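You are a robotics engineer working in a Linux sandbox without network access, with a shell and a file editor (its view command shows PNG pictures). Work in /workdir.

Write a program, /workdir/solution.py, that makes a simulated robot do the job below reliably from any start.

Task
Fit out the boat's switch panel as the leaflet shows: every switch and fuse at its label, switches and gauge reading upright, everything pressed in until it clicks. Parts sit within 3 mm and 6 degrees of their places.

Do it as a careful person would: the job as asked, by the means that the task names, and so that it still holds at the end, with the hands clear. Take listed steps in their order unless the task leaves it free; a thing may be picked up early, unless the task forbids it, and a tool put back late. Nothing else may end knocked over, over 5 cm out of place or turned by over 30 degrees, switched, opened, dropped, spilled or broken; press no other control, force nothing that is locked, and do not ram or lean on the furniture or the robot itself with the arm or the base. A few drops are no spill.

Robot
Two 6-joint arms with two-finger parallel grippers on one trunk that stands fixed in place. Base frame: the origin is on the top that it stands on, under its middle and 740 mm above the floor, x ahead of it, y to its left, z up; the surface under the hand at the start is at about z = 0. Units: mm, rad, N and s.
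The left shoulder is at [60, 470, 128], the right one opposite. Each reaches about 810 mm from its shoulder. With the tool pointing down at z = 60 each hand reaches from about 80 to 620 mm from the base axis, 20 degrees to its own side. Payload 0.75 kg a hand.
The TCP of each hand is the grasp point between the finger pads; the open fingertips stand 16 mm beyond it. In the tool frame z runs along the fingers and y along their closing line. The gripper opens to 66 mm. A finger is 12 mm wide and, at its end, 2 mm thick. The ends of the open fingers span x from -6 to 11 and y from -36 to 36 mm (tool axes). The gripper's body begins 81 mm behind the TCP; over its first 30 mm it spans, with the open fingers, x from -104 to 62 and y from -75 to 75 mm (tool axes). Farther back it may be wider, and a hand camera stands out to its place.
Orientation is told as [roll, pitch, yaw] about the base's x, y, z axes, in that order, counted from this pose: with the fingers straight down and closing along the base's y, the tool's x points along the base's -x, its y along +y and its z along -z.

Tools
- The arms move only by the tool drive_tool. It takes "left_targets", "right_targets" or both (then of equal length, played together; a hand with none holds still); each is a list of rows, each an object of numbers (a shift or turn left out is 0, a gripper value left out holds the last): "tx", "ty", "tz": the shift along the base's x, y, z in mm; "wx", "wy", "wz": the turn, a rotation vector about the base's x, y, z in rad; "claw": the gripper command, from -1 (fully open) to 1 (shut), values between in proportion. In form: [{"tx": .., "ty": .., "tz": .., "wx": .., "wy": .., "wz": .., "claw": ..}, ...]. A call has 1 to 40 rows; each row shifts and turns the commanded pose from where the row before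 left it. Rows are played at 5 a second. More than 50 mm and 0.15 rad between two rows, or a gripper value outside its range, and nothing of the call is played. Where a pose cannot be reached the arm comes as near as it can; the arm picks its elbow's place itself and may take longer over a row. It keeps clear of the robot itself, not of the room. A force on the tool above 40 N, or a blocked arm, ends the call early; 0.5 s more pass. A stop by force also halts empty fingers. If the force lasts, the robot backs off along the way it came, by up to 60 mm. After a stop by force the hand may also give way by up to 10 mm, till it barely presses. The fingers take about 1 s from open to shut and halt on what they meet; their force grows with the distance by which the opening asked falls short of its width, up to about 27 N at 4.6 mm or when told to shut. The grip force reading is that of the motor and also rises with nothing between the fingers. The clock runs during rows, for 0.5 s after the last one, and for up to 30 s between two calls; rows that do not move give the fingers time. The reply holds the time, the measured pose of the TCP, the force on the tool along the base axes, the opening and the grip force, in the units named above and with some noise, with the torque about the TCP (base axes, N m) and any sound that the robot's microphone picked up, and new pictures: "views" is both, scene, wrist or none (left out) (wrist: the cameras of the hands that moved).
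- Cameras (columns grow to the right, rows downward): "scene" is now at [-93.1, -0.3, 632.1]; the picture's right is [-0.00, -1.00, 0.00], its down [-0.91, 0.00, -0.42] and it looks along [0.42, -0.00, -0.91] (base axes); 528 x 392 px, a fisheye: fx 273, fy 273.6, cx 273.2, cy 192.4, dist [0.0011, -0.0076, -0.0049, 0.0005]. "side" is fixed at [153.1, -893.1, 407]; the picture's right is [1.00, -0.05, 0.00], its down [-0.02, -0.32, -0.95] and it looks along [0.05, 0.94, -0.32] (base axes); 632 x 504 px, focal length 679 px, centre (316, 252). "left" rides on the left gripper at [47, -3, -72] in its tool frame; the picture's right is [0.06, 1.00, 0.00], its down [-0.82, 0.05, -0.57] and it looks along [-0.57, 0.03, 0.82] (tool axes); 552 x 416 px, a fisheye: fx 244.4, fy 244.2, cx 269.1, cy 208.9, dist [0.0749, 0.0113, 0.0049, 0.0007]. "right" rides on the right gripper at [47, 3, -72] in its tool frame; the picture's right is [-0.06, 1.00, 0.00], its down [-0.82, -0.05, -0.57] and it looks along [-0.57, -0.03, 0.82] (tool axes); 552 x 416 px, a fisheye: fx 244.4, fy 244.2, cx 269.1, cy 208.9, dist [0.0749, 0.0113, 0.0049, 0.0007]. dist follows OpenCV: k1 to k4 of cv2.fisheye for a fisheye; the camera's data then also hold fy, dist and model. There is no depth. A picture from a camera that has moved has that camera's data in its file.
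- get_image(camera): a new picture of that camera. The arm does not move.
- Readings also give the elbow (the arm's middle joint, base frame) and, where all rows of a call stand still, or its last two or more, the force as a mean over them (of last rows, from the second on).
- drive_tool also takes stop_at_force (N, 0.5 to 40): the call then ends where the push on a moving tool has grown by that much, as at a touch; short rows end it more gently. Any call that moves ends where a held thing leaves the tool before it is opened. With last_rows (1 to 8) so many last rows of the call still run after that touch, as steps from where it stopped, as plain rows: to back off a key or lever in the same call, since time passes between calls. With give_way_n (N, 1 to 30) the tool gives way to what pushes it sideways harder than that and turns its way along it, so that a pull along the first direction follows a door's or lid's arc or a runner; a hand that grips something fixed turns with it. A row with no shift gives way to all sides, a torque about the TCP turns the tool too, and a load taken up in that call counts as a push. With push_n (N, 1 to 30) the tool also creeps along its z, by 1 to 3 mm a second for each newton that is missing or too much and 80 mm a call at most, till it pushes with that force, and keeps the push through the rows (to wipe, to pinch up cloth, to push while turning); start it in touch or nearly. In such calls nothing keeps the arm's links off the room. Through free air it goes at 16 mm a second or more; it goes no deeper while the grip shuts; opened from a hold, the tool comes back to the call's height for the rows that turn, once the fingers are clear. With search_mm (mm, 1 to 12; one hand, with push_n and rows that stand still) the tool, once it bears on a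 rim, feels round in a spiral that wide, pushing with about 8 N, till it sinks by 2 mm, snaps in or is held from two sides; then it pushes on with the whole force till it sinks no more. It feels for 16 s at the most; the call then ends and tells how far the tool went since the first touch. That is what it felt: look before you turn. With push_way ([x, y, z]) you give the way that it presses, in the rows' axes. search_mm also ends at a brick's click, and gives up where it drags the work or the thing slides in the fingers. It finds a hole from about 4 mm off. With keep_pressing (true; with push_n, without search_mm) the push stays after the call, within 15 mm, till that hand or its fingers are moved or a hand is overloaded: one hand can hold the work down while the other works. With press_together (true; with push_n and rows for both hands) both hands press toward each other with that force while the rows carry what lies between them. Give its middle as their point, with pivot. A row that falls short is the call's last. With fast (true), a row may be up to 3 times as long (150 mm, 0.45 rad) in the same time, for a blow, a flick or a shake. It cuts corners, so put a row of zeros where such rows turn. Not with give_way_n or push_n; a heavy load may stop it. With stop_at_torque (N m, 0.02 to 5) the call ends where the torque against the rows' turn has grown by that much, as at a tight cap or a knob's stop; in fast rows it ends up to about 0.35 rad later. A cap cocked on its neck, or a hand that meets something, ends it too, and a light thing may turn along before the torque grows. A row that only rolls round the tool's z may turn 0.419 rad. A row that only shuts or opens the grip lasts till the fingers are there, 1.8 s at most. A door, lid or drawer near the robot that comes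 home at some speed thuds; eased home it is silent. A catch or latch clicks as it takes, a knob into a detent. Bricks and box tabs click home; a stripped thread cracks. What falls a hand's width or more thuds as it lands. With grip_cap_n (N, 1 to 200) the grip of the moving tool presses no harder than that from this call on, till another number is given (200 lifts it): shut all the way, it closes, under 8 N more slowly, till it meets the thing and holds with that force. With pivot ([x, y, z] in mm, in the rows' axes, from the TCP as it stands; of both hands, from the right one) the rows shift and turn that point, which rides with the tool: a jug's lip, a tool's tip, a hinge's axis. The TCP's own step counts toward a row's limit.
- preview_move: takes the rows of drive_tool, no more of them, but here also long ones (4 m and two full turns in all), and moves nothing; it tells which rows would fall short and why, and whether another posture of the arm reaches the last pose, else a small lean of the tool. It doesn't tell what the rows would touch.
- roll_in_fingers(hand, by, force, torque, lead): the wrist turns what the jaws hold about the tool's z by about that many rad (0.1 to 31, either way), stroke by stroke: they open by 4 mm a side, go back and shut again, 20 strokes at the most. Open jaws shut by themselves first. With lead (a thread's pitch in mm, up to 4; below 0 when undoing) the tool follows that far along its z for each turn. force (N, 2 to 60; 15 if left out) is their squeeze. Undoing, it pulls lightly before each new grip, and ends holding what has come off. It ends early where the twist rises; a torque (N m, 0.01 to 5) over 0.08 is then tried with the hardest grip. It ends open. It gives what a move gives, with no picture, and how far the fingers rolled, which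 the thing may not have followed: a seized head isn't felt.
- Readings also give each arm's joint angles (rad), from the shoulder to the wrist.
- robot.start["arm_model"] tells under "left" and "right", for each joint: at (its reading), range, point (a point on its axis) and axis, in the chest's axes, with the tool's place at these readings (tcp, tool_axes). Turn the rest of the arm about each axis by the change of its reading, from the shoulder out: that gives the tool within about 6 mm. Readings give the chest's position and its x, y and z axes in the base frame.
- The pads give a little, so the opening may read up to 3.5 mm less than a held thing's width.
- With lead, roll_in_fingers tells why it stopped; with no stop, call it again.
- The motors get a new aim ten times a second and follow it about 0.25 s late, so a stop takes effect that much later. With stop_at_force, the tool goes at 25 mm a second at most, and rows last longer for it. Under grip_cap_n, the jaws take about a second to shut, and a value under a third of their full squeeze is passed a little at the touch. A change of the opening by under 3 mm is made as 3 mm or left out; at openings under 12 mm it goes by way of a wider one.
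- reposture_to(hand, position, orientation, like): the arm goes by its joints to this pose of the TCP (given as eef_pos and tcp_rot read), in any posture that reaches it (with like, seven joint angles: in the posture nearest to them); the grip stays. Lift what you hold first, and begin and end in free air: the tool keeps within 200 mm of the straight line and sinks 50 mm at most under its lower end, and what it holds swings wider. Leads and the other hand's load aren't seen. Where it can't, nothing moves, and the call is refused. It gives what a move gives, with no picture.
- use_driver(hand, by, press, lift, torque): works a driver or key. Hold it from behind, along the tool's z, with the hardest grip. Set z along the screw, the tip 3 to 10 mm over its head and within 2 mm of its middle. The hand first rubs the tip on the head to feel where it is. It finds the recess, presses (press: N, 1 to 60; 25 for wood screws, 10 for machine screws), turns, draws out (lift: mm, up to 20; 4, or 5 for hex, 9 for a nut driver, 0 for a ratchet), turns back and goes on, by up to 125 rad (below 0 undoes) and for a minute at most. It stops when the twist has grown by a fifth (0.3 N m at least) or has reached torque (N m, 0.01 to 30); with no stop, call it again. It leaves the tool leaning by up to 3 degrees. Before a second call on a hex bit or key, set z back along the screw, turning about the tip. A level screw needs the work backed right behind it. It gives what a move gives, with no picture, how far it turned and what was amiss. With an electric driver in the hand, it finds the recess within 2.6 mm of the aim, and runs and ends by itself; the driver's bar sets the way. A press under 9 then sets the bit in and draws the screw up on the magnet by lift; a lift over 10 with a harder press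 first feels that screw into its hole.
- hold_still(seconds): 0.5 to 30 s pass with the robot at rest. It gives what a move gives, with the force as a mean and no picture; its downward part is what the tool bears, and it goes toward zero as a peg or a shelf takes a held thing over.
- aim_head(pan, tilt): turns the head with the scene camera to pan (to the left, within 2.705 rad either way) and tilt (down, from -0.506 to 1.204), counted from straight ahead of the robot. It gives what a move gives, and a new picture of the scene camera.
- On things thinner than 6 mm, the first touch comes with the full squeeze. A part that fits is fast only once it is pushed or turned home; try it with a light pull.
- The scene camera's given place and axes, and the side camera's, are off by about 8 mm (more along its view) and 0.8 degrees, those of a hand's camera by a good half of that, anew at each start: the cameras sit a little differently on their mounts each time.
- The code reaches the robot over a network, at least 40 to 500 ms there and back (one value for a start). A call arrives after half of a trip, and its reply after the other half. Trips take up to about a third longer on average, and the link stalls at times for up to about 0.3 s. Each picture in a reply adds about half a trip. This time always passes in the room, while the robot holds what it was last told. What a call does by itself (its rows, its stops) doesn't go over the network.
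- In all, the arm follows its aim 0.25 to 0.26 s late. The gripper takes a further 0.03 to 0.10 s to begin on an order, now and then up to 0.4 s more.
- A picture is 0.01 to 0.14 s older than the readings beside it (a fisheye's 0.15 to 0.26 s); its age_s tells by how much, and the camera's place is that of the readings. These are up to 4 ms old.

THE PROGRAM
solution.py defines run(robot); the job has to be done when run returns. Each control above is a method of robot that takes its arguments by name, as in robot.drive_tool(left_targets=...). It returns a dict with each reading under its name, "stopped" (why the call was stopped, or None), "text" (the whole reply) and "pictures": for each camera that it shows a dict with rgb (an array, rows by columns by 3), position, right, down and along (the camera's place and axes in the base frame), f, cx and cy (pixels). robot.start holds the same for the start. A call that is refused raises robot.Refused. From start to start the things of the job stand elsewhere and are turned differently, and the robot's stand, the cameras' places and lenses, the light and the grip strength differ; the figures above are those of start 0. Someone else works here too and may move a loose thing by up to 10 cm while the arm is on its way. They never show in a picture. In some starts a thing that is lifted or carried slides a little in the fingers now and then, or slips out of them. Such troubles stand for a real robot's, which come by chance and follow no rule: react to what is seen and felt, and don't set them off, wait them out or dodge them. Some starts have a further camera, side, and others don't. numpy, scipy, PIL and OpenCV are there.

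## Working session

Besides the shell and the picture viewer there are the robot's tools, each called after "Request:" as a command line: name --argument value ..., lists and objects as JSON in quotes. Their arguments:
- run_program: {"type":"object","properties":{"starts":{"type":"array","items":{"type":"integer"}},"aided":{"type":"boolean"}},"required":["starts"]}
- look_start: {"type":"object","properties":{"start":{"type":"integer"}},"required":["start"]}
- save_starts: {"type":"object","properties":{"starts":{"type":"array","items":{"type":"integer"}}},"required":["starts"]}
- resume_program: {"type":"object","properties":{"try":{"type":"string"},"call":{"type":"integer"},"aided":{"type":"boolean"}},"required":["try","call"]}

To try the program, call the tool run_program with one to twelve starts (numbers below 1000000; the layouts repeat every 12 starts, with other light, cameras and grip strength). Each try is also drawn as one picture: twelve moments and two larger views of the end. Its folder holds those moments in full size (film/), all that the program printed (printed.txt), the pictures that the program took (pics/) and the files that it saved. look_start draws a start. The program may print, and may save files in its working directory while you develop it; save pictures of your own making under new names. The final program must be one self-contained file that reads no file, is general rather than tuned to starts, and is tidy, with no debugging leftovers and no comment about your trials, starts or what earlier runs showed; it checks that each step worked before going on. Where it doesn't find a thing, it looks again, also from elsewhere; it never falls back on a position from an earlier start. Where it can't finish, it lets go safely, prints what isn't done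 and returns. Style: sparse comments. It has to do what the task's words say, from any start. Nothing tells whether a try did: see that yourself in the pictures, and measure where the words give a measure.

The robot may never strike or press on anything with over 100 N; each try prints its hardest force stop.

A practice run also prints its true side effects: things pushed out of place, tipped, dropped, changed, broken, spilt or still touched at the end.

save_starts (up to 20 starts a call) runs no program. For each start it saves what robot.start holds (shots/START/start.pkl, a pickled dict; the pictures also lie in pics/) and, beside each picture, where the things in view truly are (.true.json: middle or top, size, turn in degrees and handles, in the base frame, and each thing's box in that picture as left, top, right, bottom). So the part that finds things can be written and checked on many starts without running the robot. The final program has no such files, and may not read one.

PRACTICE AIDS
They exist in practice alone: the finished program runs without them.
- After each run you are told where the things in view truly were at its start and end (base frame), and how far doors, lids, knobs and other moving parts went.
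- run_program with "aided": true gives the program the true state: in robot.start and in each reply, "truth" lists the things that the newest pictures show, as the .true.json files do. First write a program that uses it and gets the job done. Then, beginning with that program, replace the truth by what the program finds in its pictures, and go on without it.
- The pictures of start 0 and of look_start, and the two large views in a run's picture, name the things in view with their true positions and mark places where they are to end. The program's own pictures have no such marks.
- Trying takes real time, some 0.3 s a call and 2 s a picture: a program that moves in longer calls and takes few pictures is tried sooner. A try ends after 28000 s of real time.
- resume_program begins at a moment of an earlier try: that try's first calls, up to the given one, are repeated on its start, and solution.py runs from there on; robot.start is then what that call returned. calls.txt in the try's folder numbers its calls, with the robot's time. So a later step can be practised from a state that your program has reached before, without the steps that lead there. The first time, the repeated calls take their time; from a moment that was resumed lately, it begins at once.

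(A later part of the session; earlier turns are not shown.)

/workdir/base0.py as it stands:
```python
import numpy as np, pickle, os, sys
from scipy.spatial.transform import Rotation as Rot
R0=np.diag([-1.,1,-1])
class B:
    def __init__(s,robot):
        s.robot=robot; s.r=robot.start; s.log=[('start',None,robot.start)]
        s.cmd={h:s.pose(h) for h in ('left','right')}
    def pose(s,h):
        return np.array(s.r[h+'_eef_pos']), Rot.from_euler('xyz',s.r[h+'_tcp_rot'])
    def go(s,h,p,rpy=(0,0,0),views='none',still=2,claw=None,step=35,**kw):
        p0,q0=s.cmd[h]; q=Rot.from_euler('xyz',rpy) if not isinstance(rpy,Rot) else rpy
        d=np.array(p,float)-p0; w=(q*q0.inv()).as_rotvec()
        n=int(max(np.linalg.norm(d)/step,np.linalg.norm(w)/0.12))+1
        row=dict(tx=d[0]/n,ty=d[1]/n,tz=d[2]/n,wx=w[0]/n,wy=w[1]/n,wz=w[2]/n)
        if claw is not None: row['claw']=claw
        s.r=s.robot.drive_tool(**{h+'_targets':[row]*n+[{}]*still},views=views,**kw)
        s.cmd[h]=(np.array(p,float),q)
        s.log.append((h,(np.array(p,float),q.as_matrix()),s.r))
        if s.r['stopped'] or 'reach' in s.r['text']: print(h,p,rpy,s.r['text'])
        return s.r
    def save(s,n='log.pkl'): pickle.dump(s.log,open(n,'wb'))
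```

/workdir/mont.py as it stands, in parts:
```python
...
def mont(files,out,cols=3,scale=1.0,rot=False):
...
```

```bash
cd /workdir; cat > kin0.py <<'EOF'
import numpy as np
from scipy.spatial.transform import Rotation as Rot
R0=np.diag([-1.,1,-1])
def Rx(a): c,s=np.cos(a),np.sin(a); return np.array([[1,0,0],[0,c,-s],[0,s,c]])
def Ry(a): c,s=np.cos(a),np.sin(a); return np.array([[c,0,s],[0,1,0],[-s,0,c]])
def Rz(a): c,s=np.cos(a),np.sin(a); return np.array([[c,-s,0],[s,c,0],[0,0,1]])
SG={'left':np.array([-1,1,1,-1,1,-1.]),'right':np.array([1,1,1,1,1,1.])}
def fk(h,q,L=199.7,full=False):
    q=np.array(q)*SG[h]
    p=np.array([60,470 if h=='left' else -470,128.1]); P=[p,p]; R=Rz(q[0]); A=[R[:,2],R[:,1]]
    R=R@Ry(q[1]); p=p+R@[60,0,300]; P.append(p); A.append(R[:,1])
    R=R@Ry(q[2]); p=p+R@[0,0,300]; P+= [p,p,p]; A.append(R[:,2])
    R=R@Rz(q[3]); A.append(R[:,1]); R=R@Ry(q[4]); A.append(R[:,2]); R=R@Rz(q[5])
    p=p+R@[0,0,L]
    if full:
        J=np.array([np.r_[np.cross(a,p-o),a]*s for a,o,s in zip(A,P,SG[h])]).T
        return p,R,J
    return p,R
def ik(h,p,R,q0):
    q=np.array(q0,float)
    for i in range(20):
        a,b,J=fk(h,q,full=True)
        e=np.r_[p-a,Rot.from_matrix(R@b.T).as_rotvec()]
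        q+=np.linalg.solve(J,e)
        if np.abs(e).max()<1e-7: break
    return q
def qs(r,h): return np.array(r[h+'_joint angles'])[[0,1,3,4,5,6]]
def rd(r,h): return np.array(r[h+'_eef_pos']),Rot.from_euler('xyz',r[h+'_tcp_rot']).as_matrix()@R0
EOF
python3 -c "
from kin0 import *
import pickle
np.set_printoptions(precision=2,suppress=True,linewidth=200)
L=pickle.load(open('runs/005_start0/log.pkl','rb'))
for h in ('left','right'):
    E=[]
    for hh,c,r in L:
        p,R=fk(h,qs(r,h)); a,b=rd(r,h); E.append(np.r_[p-a,1000*Rot.from_matrix(R@b.T).as_rotvec()])
    print(np.mean(E,0),np.std(E,0))
for hh,c,r in L[1:134]:
    h=hh; a,b=rd(r,h); q=ik(h,a,b,qs(r,h)); qc=ik(h,c[0],c[1]@R0,q)
    print(c[0],a-c[0],np.round(1000*(q-qc)).astype(int),np.round(1000*q).astype(int)%1000,np.array(r[h+'_ft_force']))
"
```

```text
[ 0.23 -0.49  0.22 -0.5   0.63 -1.28] [0.35 0.22 0.35 0.98 0.84 1.26]
[ 0.16  0.28 -0.07 -0.67  1.79  0.68] [0.19 0.2  0.27 0.97 1.5  0.94]
[230.  40. 110.] [-1.6  1.2 -4.2] [ 2  5  6  1  0 -1] [196 402 423   1 328 193] [  7.2 -16.7   0.7]
[230.  40. 110.] [-1.7  1.3 -4.1] [ 2  5  6  1  0 -1] [196 401 423   1 328 193] [  5.5 -14.8   0.7]
[230.  40. 110.] [-1.7  1.4 -4. ] [ 2  4  7  1  0 -1] [196 401 424   1 328 193] [  5.1 -13.7   0. ]
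[231.  40. 110.] [-2.7  1.4 -3.9] [ 4  3  9  0 -1  1] [197 400 424   0 328 194] [  5.  -11.3   0.1]
[232.  40. 110.] [-2.9  1.5 -3.6] [ 4  1 10  0 -2  2] [195 400 423   0 328 193] [ 1.3 -6.1 -2.9]
[233.  40. 110.] [-3.1  1.8 -3.7] [ 5  0 12  0 -3  3] [193 400 423   0 328 191] [ 2.3 -6.3 -1.5]
[234.  40. 110.] [-2.2  2.4 -3.3] [ 2 -1 13  0 -2  0] [189 400 422   0 329 187] [ 2.1 -6.  -1. ]
[236.  40. 110.] [-2.5  3.3 -3. ] [ 2 -4 17  0 -3  0] [184 400 422   0 330 182] [ 0.1 -3.4 -3.2]
[238.  40. 110.] [-2.8  3.9 -2.4] [ 2 -7 20  0 -3  0] [181 399 420   0 332 179] [-2.7  6.2 -5.1]
[240.  40. 110.] [-2.8  3.9 -1.5] [  2 -11  22   1  -6   0] [176 398 419   1 330 174] [-2.3  4.6 -3.8]
[244.  40. 110.] [-2.9  4.2  0.4] [  2 -16  23   1  -5   1] [168 399 411   1 334 168] [-3.5  8.9 -3.8]
[243.  40. 110.] [-1.8  4.   0.6] [ -1 -15  22   2  -6  -1] [168 398 412   2 332 167] [-4.5  8.3 -4.8]
[242.  40. 110.] [-0.7  3.9  0.8] [ -2 -14  19   0  -5  -2] [169 398 411   0 332 169] [-1.   1.5 -1. ]
[241.  40. 110.] [0.  3.5 1. ] [ -3 -12  15   0  -4  -5] [169 399 410   0 333 167] [ 1.4 -2.7  0.7]
[240.  40. 110.] [0.5 3.5 1.1] [ -4 -11  14   0  -3  -6] [170 398 411   0 333 168] [ 1.7 -2.2  0.4]
[238.  40. 110.] [0.8 2.6 0.9] [-4 -8  9  0 -2 -6] [175 399 410   0 333 173] [ 2.1 -4.5  0.5]
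[236.  40. 110.] [0.6 1.8 1.1] [-3 -6  5  0  0 -5] [180 398 410   0 333 178] [ 3.1 -7.4  2. ]
[234.  40. 110.] [1.  1.6 0.7] [-4 -4  4  2  1 -7] [182 398 412   2 332 180] [  4.6 -11.    2.1]
[232.  40. 110.] [ 0.6  2.7 -1.9] [-4 -2 10  2 -2 -7] [186 397 423   2 328 184] [  5.4 -13.5   1.2]
[230.  40. 110.] [-0.2  2.4 -3.3] [-1  1  9 -1 -1 -4] [193 398 426 999 327 190] [  5.9 -14.6   1.1]
[226.  40. 110.] [-0.2  2.8 -4.9] [-2  3 13  1 -4 -4] [200 394 437   1 321 199] [  6.3 -15.9   0. ]
[230.  40. 110.] [-2.5  3.4 -4.5] [ 2 -2 18  1 -4  2] [196 395 435   1 324 196] [ 1.4 -4.9 -4. ]
[230.  41. 110.] [-2.4  2.4 -4.3] [ 3  1 13  1 -2  2] [196 395 435   1 325 196] [ 3.6 -8.8 -2.4]
[230.  42. 110.] [-2.4  1.5 -4.1] [ 3  3 10  1 -2  1] [196 393 437   1 322 193] [  4.7 -13.7  -1.1]
[230.  43. 110.] [-1.3  1.5 -3.7] [ 1  4  7  1  0 -2] [193 391 439   1 323 190] [  6.4 -16.    0.6]
[230.  44. 110.] [-1.3  1.7 -4.3] [ 1  5  7  1  0 -1] [192 389 444   1 321 190] [  6.7 -15.5   0.7]
[230.  46. 110.] [-1.3  1.1 -3.6] [ 2  6  3  1  3 -1] [191 384 449   1 321 189] [  6.4 -16.    0.8]
[230.  48. 110.] [-1.2  0.5 -3.1] [ 2  8 -1  1  6  0] [190 379 455   1 320 187] [  6.4 -16.4   1.1]
[230.  50. 110.] [-2.1  1.1 -3.5] [3 5 4 1 3 1] [189 370 470   1 313 187] [  5.5 -16.4   0.5]
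[230.  54. 110.] [-1.8  1.3 -3.4] [2 4 6 1 0 0] [185 357 491   1 304 183] [  6.4 -15.8   0.3]
[230.  53. 110.] [-1.7  2.3 -3.3] [ 1 -1 13  1 -4 -1] [185 355 493   1 302 182] [  4.4 -11.6   0.6]
[230.  52. 110.] [-1.7  3.3 -3.2] [ 0 -4 17  1 -5 -2] [185 355 493   1 302 182] [ 2.4 -4.9 -1.3]
[230.  51. 110.] [-1.7  4.2 -2.9] [ 0 -7 21  1 -6 -3] [185 355 491   1 303 183] [-0.7  2.6 -3. ]
[230.  50. 110.] [-1.2  4.4 -2. ] [ -2 -10  22   2  -7  -5] [184 356 488   2 303 181] [-2.3  5.7 -4.5]
[230.  48. 110.] [-0.9  4.6  1.1] [ -2 -16  21   0  -5  -4] [186 355 478   0 309 184] [-2.8  9.2 -4. ]
[230.  46. 110.] [-1.1  4.7  3.6] [ -2 -23  23   0  -6  -4] [188 355 469   0 312 186] [-4.1 11.7 -3.6]
[230.  44. 110.] [-0.5  4.7  3.8] [ -3 -23  23   1  -7  -5] [188 361 460   1 314 186] [-5.2 10.7 -2.5]
[230.  42. 110.] [-0.9  4.8  3.7] [ -2 -23  23   0  -6  -3] [191 367 450   0 319 190] [-5.8 12.5 -2.5]
[230.  40. 110.] [-1.4  4.8  3.6] [ -1 -23  25   0  -7  -2] [193 373 441   0 322 192] [-4.1 12.7 -2.2]
[230.  36. 110.] [-1.   5.   3.5] [ -2 -25  27   1 -10  -4] [195 384 424   1 326 193] [-5.3 13.  -2.7]
[230.  40. 110.] [-1.3  2.1  2.3] [  1 -11  10   1  -1  -2] [195 385 427   1 328 193] [ 3.4 -8.9  2.4]
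[230.  40. 111.] [-1.4  2.3  1.1] [  1 -11  14   1  -5  -2] [195 384 429   1 327 193] [ 3.4 -8.2  0.9]
[230.  40. 112.] [-1.4  2.4  0.1] [  1 -11  16   1  -8  -2] [195 384 429   1 327 193] [ 2.1 -5.3 -2. ]
[230.  40. 113.] [-1.5  2.5 -0.8] [  1 -10  19   1 -11  -1] [195 384 430   1 327 193] [ 1.6 -4.9 -1.6]
[230.  40. 114.] [-1.6  3.1 -1.7] [ 0 -9 19  1 -8 -2] [195 384 428   1 332 192] [-0.8  1.8 -3.8]
[230.  40. 116.] [-1.9  3.9 -3.7] [  0  -8  25   2 -11  -3] [194 384 429   2 335 192] [-0.9  0.8 -4.5]
[230.  40. 118.] [-2.1  4.4 -4.8] [  1  -6  26  -1 -11  -1] [195 384 426 999 342 193] [-1.4  1.3 -5.5]
[230.  40. 120.] [-2.4  4.9 -5.7] [  1  -5  28   0 -10  -1] [195 383 423   0 349 193] [-1.2  2.5 -6.9]
[230.  40. 124.] [-2.3  4.3 -6. ] [ 1 -3 26  0 -9 -1] [195 382 412   0 361 193] [-0.2  2.6 -5.4]
[230.  40. 123.] [-2.2  4.1 -4.6] [ 1 -4 21  0 -5 -1] [195 383 410   0 362 193] [-1.5  2.5 -4.5]
[230.  40. 122.] [-2.1  4.  -3.2] [ 1 -5 19  1 -3 -2] [195 382 410   1 361 193] [-1.1  1.  -3.5]
[230.  40. 121.] [-2.   3.8 -2. ] [ 1 -5 16  1  1 -2] [195 382 408   1 362 193] [ 0.1  0.6 -2.5]
[230.  40. 120.] [-1.9  3.7 -0.7] [ 1 -7 14 -1  3 -1] [195 381 409 999 361 194] [ 0.5  0.5 -1. ]
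[230.  40. 118.] [-1.4  2.4  1.5] [ 0 -9  9  1  3 -2] [195 381 408   1 355 192] [ 2.1 -6.9  2. ]
[230.  40. 116.] [-1.   1.4  2.8] [  0 -10   7   2   0  -2] [195 381 411   2 346 192] [ 3.  -7.2  3.2]
[230.  40. 114.] [-0.6  1.5  3.5] [  0 -12   7   0   0  -2] [194 381 415   0 340 192] [ 2.3 -6.1  2.8]
[230.  40. 112.] [-0.7  1.1  4.3] [  0 -13   5   1   0  -2] [195 382 418   1 334 192] [ 2.5 -5.7  4.4]
[230.  40. 110.] [-0.8  1.   5.1] [  0 -14   5   2   0  -2] [194 382 422   2 328 192] [ 2.3 -5.6  3.3]
[230.  40. 106.] [-0.8  1.3  7.1] [  0 -19   5   1   2  -2] [194 381 430   1 319 192] [ 2.1 -4.9  5. ]
[230.  40. 110.] [-1.2  1.8  2.6] [  1 -14  13   1  -7  -2] [195 382 430   1 322 193] [ 0.3  0.7 -0.6]
[230.  40. 110.] [-2.   4.3  2.8] [  0 -21  24   2  -8  -1] [196 381 431 998 334 196] [-3.8  9.7 -3.4]
[230.  40. 110.] [-1.5  4.3  3.4] [ -2 -23  25   3  -9  -2] [196 386 422 995 345 197] [-4.5 13.4 -2.2]
[230.  40. 110.] [-1.4  4.7  3.4] [ -2 -23  24   2  -6   0] [197 393 411 991 361 201] [-4.6 13.1 -3. ]
[230.  40. 110.] [-1.3  5.1  3.8] [ -3 -27  30   5 -12  -2] [197 395 407 990 369 201] [-5.1 13.7 -2.9]
[230.  40. 110.] [-1.   5.3  3.9] [ -4 -25  26   4  -6  -3] [200 410 383 982 400 205] [-4.7 13.6 -3.6]
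[230.  40. 110.] [-1.3  4.5  3.9] [ -3 -25  27   5 -11  -2] [203 423 363 977 422 210] [-6.3 12.9 -3. ]
[230.  40. 110.] [-1.2  4.3  4. ] [ -1 -19  16   0   2   1] [204 423 362 975 422 211] [-4.9 12.9 -2.2]
[230.  40. 110.] [-0.4  1.9  2.8] [  0 -12   9  -2  -1   1] [204 423 365 976 405 209] [ 4.1 -7.8  3. ]
[230.  40. 110.] [-0.3  1.7  1. ] [ 2 -5  5 -6  2  3] [204 423 372 976 396 209] [  4.5 -10.6   2.7]
[230.  40. 110.] [-0.8  1.8 -2.4] [ 3  2  6 -7  2  7] [204 423 383 979 382 210] [  5.9 -13.8   1.1]
[230.  40. 110.] [-2.4  1.1 -3.9] [ 6  4  7 -4 -1  7] [203 413 404 989 353 206] [  6.1 -15.3   0.8]
[230.  40. 110.] [-1.9  1.5 -4. ] [ 4  4  7 -4  0  7] [198 400 424 996 329 201] [  6.  -16.4  -0.5]
[230.  40. 110.] [-2.2  1.  -3.6] [ 5  6  3 -2  4  6] [196 390 439   6 307 195] [  6.8 -16.8   1. ]
[230.  40. 110.] [-1.4  2.9 -3.7] [  1  -6  22  -1 -13   1] [195 391 439 999 315 196] [ 0.9 -1.8 -3.6]
[230.  40. 110.] [-2.8  3.7 -2.4] [ 4 -9 22 -3 -7  4] [194 390 435   7 327 192] [-3.3  5.8 -4.4]
[230.  40. 110.] [-2.8  3.2  0.4] [  5 -11  16  -4  -1   3] [191 390 425  15 337 185] [-4.   8.9 -4.5]
[230.  40. 110.] [-2.6  3.4  0.7] [  6 -14  19  -7  -4   5] [188 390 424  21 340 181] [-2.6  7.1 -4. ]
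[230.  40. 110.] [-2.3  3.3  0.9] [  5 -16  23  -8 -10   5] [184 390 424  29 340 175] [-3.   4.3 -1.9]
[230.  40. 110.] [-2.5  3.5  3.4] [  6 -18  17  -8   0   5] [176 394 410  48 360 163] [-5.1 14.  -2.5]
[230.  40. 110.] [-1.8  3.7  3.2] [  3 -19  18  -6  -3   2] [166 399 403  68 369 149] [-6.  13.2 -3.9]
[230.  40. 110.] [-1.7  3.5  3.2] [ -1 -15  13   3   3  -3] [166 400 402  68 369 149] [-2.7  7.6 -1.1]
[230.  40. 110.] [-0.3  3.7  3.2] [ -5 -12   8   5   8  -7] [166 400 401  61 369 151] [-1.5  2.1  0.5]
[230.  40. 110.] [-0.7  1.1  2. ] [ 0 -9  8  2 -3 -3] [174 400 405  49 352 161] [ 4.3 -6.7  1.8]
[230.  40. 110.] [-0.3  1.9  0.8] [-1 -7  9  0 -1  1] [177 400 410  38 348 171] [ 1.4 -3.6  0.7]
[230.  40. 110.] [-0.5  1.3 -0.6] [-1 -1  4  1  2  1] [186 400 413  20 341 183] [  5.1 -11.6   2.3]
[230.  40. 110.] [-1.2  1.4 -3.6] [ 2  3  7 -1 -1  2] [196 400 424 999 327 197] [  5.9 -16.    1. ]
[230.  40. 110.] [-0.7  1.9 -3.7] [0 4 6 0 2 2] [202 396 431 981 320 209] [  6.2 -16.    0.1]
[230.  40. 110.] [-2.7  2.5 -3.6] [ 5 -2 15 -4 -4  8] [199 394 432 996 324 202] [ 0.3 -3.2 -2.5]
[230.  40. 110.] [-3.1  3.2 -2.9] [ 5 -2 13 -3  3 -1] [199 394 430 997 331 203] [-2.9  6.2 -5.6]
[230.  40. 110.] [-2.2  3.4 -2.6] [ 2 -4 15 -1  0 -2] [196 393 431 999 329 213] [ 2.4 -4.6 -1. ]
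[230.  40. 110.] [-1.6  2.1 -2.6] [ 2 -4 15 -1 -7  5] [196 392 432 999 321 230] [  7.5 -13.4   1.5]
[230.  40. 110.] [-1.7  2.4 -2.5] [ 1 -4 15  0 -5 -3] [196 392 432   0 323 232] [ 1.4 -3.1 -4.2]
[230.  40. 110.] [-1.8  2.6 -2.3] [ 1 -5 16  0 -5 -3] [196 392 432   0 323 252] [ 1.8 -3.6 -3.2]
[230.  40. 110.] [-1.5  2.4 -2. ] [ 1 -4 13  0 -4 -7] [195 392 430   0 325 267] [ 1.2 -3.1 -3.1]
[230.  40. 110.] [-1.   2.9 -1.8] [ 1 -5 14 -4 -3  3] [196 392 430 996 326 268] [ 1.6 -1.6 -2.8]
[230.  40. 110.] [-1.4  3.5 -1.5] [ 2 -5 13 -5  2 10] [197 392 430 995 330 264] [-1.   2.6 -4.1]
[230.  40. 110.] [-1.4  3.4 -1.3] [ 2 -5 13 -5  1  3] [197 391 430 995 330 247] [-0.8  2.  -2.4]
[230.  40. 110.] [-1.4  3.3 -1.1] [ 2 -6 13 -5  1  6] [197 390 430 995 329 240] [-0.7  0.7 -3.4]
[230.  40. 110.] [-1.1  3.2 -0.8] [ 2 -5 11 -5  2 10] [196 391 428 995 330 224] [-0.2 -0.5 -2.2]
[230.  40. 110.] [-1.1  3.1 -0.7] [ 1 -5 10 -3  3  4] [195 391 427 997 332 198] [ 0.8 -0.5 -1.6]
[230.  40. 110.] [-1.1  3.1 -0.5] [ 1 -5 10 -4  4  8] [196 391 427 996 332 182] [-0.3 -0.8 -1.1]
[230.  40. 110.] [-1.1  3.  -0.4] [ 1 -5  9 -3  4 -3] [196 391 426 997 333 191] [ 0.4 -0.6 -1.4]
[230.13  39.87 110.64] [-1.13  1.63 -1.14] [ 4 -4 10 -7 -3  0] [196 390 428 998 323 203] [  4.4 -11.9   2.6]
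[230.95  39.3  108.73] [-0.25  2.9   0.17] [-2 -6  9  0  2 -4] [200 389 432 978 317 202] [ 3.4 -7.7  0.7]
[228.75  39.27 109.46] [-1.35  2.83 -0.56] [  3 -12  21  -7 -12   2] [197 391 430   1 326 193] [-1.   0.1 -2.7]
[231.37  39.33 110.35] [-2.47  3.57 -1.15] [ 1 -9 18  3 -2 -1] [196 390 430 996 327 187] [ 0.1  1.2 -2.7]
[226.34  41.76 101.92] [0.96 2.14 0.28] [-3 -4  6 -2  0 -1] [195 389 455   3 300 197] [  4.9 -10.9   1.5]
[230.36  39.35 109.87] [-1.16  4.35  0.73] [ -2 -16  23   2  -7  -5] [200 389 426 984 336 215] [-3.4  9.  -4.6]
[231.35  40.78 110.26] [-2.25  3.22  4.24] [  5 -19  15  -8   0  10] [191 390 411   6 357 210] [-5.9 12.6 -3.4]
[240.52  42.86 100.33] [-2.32  0.84  7.37] [  4 -18   4   0   5   3] [181 392 432 985 310 188] [ 1.9 -3.5  4.5]
[233.44  45.57 100.53] [-0.34  2.13 -3.83] [ 1  5  5 -6  3  0] [188 392 470 985 285 207] [  7.2 -16.9  -1.2]
[226.03  42.63 107.93] [-1.83  4.87 -3.83] [ 0 -6 23 -1 -6  5] [200 388 450   0 329 183] [-1.7  2.8 -5.7]
[230.16  42.05 113.01] [-2.26  4.55 -3.01] [ 2 -8 23 -2 -5  1] [202 388 431 979 345 199] [-1.5  5.3 -5.1]
[232.81  40.15 116.01] [-3.31  4.35 -5.11] [ 4 -2 21 -1 -1  5] [193 388 428 998 336 183] [ 2.6 -7.2 -2.4]
[228.72  40.63 110.58] [-2.62  2.17 -0.48] [ 3 -4  8  1  4  4] [191 388 430  20 332 185] [  5.5 -14.3   2.5]
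[234.72  38.7  107.79] [-4.22  4.1   4.31] [  4 -25  25   3  -4   4] [191 390 419   1 338 185] [-5.5 11.5 -2.2]
[228.66  38.6  110.5 ] [-1.66  1.9  -1.1 ] [ 2 -4 10 -1 -2 -2] [204 391 427 989 323 211] [ 4.3 -9.8  0.9]
[228.72  39.29 110.62] [-1.82  1.31 -1.22] [  4  -7  15  -4 -10   8] [205 391 428 989 322 211] [  3.6 -10.9   0.6]
[229.92  40.2  110.69] [-2.22  3.8   0.31] [  3 -14  21  -4  -6   1] [197 392 421 998 346 202] [-3.1  6.1 -3.3]
[239.32  46.3  116.75] [-0.82  1.6  -3.85] [ 2  3  8 -5 -2  2] [171 377 437   0 323 162] [  6.5 -15.5   1.5]
[218.62  42.07 105.45] [-0.52  2.13 -4.05] [ 1  3  9 -4 -3 -5] [214 377 477   2 288 210] [  6.2 -15.7   0.4]
[233.97  39.96 113.13] [-2.37  3.54  4.17] [  1 -20  18   1  -2   0] [199 380 418 974 342 216] [-4.8 13.8 -2.7]
[232.72  43.39 112.97] [-1.02  1.01  1.73] [ 3 -8  7 -5 -2  7] [191 380 427 991 333 177] [ 2.4 -9.8  3.2]
[229.89  39.2  111.08] [-0.19  2.8   3.32] [ -1 -15  12  -1  -2  -1] [197 381 425 991 328 194] [0.4 0.6 0.9]
[229.97  35.54 110.9 ] [-0.67  2.46  3.7 ] [ -2 -16  12   4  -3  -3] [204 380 426 985 309 212] [ 0.8 -2.1  1.8]
[229.11  38.41 109.29] [-2.61  2.39  3.31] [  4 -16  15  -1  -3   5] [201 384 427   0 326 187] [-4.5 10.5 -1.5]
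[231.65  40.92 111.07] [-3.85  1.78  1.83] [  8 -17  21  -3 -12   2] [198 384 426 997 333 199] [-3.1  6.8 -3.2]
[228.78  28.21 118.23] [-1.98  4.09  2.87] [  2 -20  22  -2  -5   3] [208 405 366 997 366 199] [-5.5 14.4 -4. ]
[231.84  39.4  108.69] [-1.24  0.1  -0.39] [ 5  4 -5 -6  9  3] [189 406 407  10 338 187] [  5.5 -12.6   1.5]
[229.53  38.06 108.69] [-0.73  1.24 -2.59] [ 1  4  2 -1  3  1] [199 406 415 997 329 216] [  5.3 -14.9   1. ]
[226.15  38.24 108.58] [-0.75  0.96 -4.08] [1 8 1 0 3 5] [206 401 429 996 316 195] [  6.5 -16.5   0.9]
[235.83  46.45 106.19] [-0.63  2.25 -3.39] [ 0  6  2 -2  9  4] [177 384 461 999 299 194] [  6.  -15.2   0.4]
[250. 300. 200.] [-0.1  0.1  4.6] [ -6  -6 -10   8  10  -5] [724 654   5   8 476 725] [ 6.  -4.7  2.8]
```

```bash
cd /workdir; cat base0.py > solution.py; cat >> solution.py <<'EOF'
def run(robot):
    b=B(robot); rng=np.random.default_rng(0)
    def v(h,p,rpy,**k): b.go(h,p,rpy,views='wrist',still=3,**k)
    L='left';R='right'
    for p,rpy in [([260,20,120],(0,0.5,0)),([200,30,85],(0,0.6,0)),([180,20,90],(0,0,0)),([200,-20,85],(-0.3,0.2,0)),([170,40,80],(0,-0.3,0)),
                  ([220,30,100],(0,0.1,-0.7)),([220,40,90],(0,0,-1.4)),([220,60,85],(-0.2,0,-1.57)),([230,30,100],(0,0,0.8)),([240,60,110],(0,0,0)),
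                  ([100,169,75],(0,0.6,0)),([100,169,62],(0,0,0)),([100,169,62],(0,0,-1.0)),([110,200,75],(0.0,0,-1.57)),([120,238,62],(0,0,0.6)),([150,238,70],(0,-0.5,0.6)),
                  ([250,300,200],(0,0,0))]:
        v(L,p,rpy)
    for c in (-1,-0.5,0,0.27,0.5,0.8,1): v(L,[200,300,60],(0,0,0),claw=c)
    b.go(L,[250,380,200],claw=-1)
    for p,rpy in [([260,-130,140],(0,0.5,0)),([200,-140,85],(0,0.6,0)),([180,-100,90],(0,0,0)),([200,-40,85],(0.1,0.2,0)),([170,-150,80],(0,-0.3,0)),
                  ([220,-130,100],(0,0.1,0.7)),([220,-150,90],(0,0,1.4)),([220,-190,85],(0.2,0,1.57)),([230,-130,100],(0,0,-0.8)),([240,-60,110],(0,0,0)),([180,-60,85],(0,0,1.57)),
                  ([214,-266,55],(0,0,0)),([214,-266,55],(0,0.6,0)),([214,-266,55],(0,0,1.57)),([200,-266,50],(0,-0.5,0)),
                  ([223,-339,70],(0,0.6,0)),([240,-339,65],(0,-0.2,0)),([190,-345,70],(0,0,-1.2)),([170,-344,65],(0,0.5,0)),([336,-349,50],(0,0.6,0)),([350,-349,45],(0,-0.6,0)),([336,-349,45],(0,0,0)),
                  ([300,-400,200],(0,0,0))]:
        v(R,p,rpy)
    for c in (-1,0,1): v(R,[300,-450,60],(0,0,0),claw=c)
    b.go(R,[300,-450,200],claw=-1,views='both')
    b.save()
EOF
```

```text
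(no output)
```

Request:
run_program --starts '[0]'

```text
start 0: the program ran to its end; ended at 150 s after 52 calls; force stops 1, the hardest at 40 N; side effects: none; picture: runs/006_start0/film.png
truly, at the start (base frame, mm): red rocker switch middle [89.0, 114.0, 18.0], turned -53.0 degrees; white rocker switch middle [100.0, 169.0, 18.0], turned -85.0 degrees; blue rocker switch middle [118.0, 238.0, 18.0], turned -56.0 degrees; green rocker switch middle [321.0, 84.0, 18.0], turned -105.0 degrees; yellow rocker switch middle [329.0, 135.0, 18.0], turned -108.0 degrees; orange fuse middle [214.0, -266.0, 17.0], turned -94.0 degrees; purple fuse middle [281.0, -271.0, 17.0], turned -94.0 degrees; red fuse middle [146.0, -262.0, 17.0], turned -94.0 degrees; yellow fuse middle [248.0, -269.0, 17.0], turned -94.0 degrees; blue fuse middle [180.0, -264.0, 17.0], turned -94.0 degrees; volt gauge middle [164.0, -344.0, 17.0], turned -104.0 degrees; power outlet middle [223.0, -339.0, 20.0], turned -101.0 degrees; rubber dust cap middle [336.0, -349.0, 12.0], turned -66.0 degrees; switch panel leaflet middle [488.0, -34.0, 133.0], turned -96.0 degrees; fuse stand middle [214.0, -266.0, 7.0], turned -4.0 degrees
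truly, at the end (base frame, mm): red rocker switch middle [89.0, 114.0, 18.0], turned -53.0 degrees; white rocker switch middle [100.0, 169.0, 18.0], turned -85.0 degrees; blue rocker switch middle [118.0, 238.0, 18.0], turned -56.0 degrees; green rocker switch middle [321.0, 84.0, 18.0], turned -105.0 degrees; yellow rocker switch middle [329.0, 135.0, 18.0], turned -108.0 degrees; orange fuse middle [214.0, -266.0, 17.0], turned -94.0 degrees; purple fuse middle [281.0, -271.0, 17.0], turned -94.0 degrees; red fuse middle [146.0, -262.0, 17.0], turned -94.0 degrees; yellow fuse middle [248.0, -269.0, 17.0], turned -94.0 degrees; blue fuse middle [180.0, -264.0, 17.0], turned -94.0 degrees; volt gauge middle [164.0, -344.0, 17.0], turned -104.0 degrees; power outlet middle [223.0, -339.0, 20.0], turned -101.0 degrees; rubber dust cap middle [336.0, -349.0, 12.0], turned -66.0 degrees; fuse stand middle [214.0, -266.0, 7.0], turned -4.0 degrees; motor rotor middle [235.0, -840.0, 50.0], turned -80.0 degrees
left [170, 40, 80] (0, -0.3, 0) time: 11.6
left_eef_pos: [174.8, 30.0, 78.0]
left_tcp_rot: [-0.054, -0.269, 0.018]
left_ft_force: [-2.5, 10.9, -0.2]
left_mean force: [9.37, -34.29, -19.09]
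left_torque: [0.21, 0.02, 0.05]
left_grip_width: 61.9
left_grip_force: 0.0
left_joint angles: [1.428, 0.351, 0.0, 1.627, -0.293, 1.091, 1.564]
left_elbow: [83.1, 313.0, 388.9]
right_eef_pos: [336.2, -355.4, 288.5]
right_tcp_rot: [-0.005, 0.01, 0.0]
right_ft_force: [3.0, 1.4, 1.7]
right_mean force: [2.36, 1.38, 2.44]
right_torque: [-0.13, 0.18, 0.02]
right_grip_width: 66.1
right_grip_force: 0.0
right_joint angles: [0.394, -0.175, 0.0, 1.564, -0.002, 1.765, 0.393]
right_elbow: [66.1, -468.3, 434.0]
left joints allow a turn about the tool's z of: [4.538, -1.396]
chest position: [0.0, -0.1, 128.1]
chest axes: [[1.0, 0.0, 0.0], [0.0, 1.0, 0.0], [0.0, 0.0, 1.0]]
head pan, tilt: [-0.003, 1.136]
stops so far: 1, the hardest at 40 N
stopped in row 7 (left hand): the force on the tool passed its limit at 40 N (the readings are from after the stop); the commanded pose is now the measured one
```

```bash
cd /workdir; cat > ld.py <<'EOF'
import pickle,numpy as np
def pics(run,name='log.pkl'):
    L=pickle.load(open(f'runs/{run}/{name}','rb')); out=[]
    for h,c,r in L[1:]:
        if h in r.get('pictures',{}): out.append((h,r,r['pictures'][h]))
    return out
EOF
python3 -c "
from ld import *; from mont import mont; import cv2
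P=pics('006_start0'); ims=[]
for i,(h,r,p) in enumerate(P):
    im=p['rgb'][::-1,::-1,::-1].copy(); cv2.putText(im,str(i),(5,25),0,0.9,(0,255,255),2); ims.append(im)
mont(ims[:16],'v/a.png',4,0.9); mont(ims[24:46],'v/b.png',5,0.72); mont(ims[17:24:2]+ims[47:50:2],'v/c.png',3,1)
"
```

```text
(no output)
```

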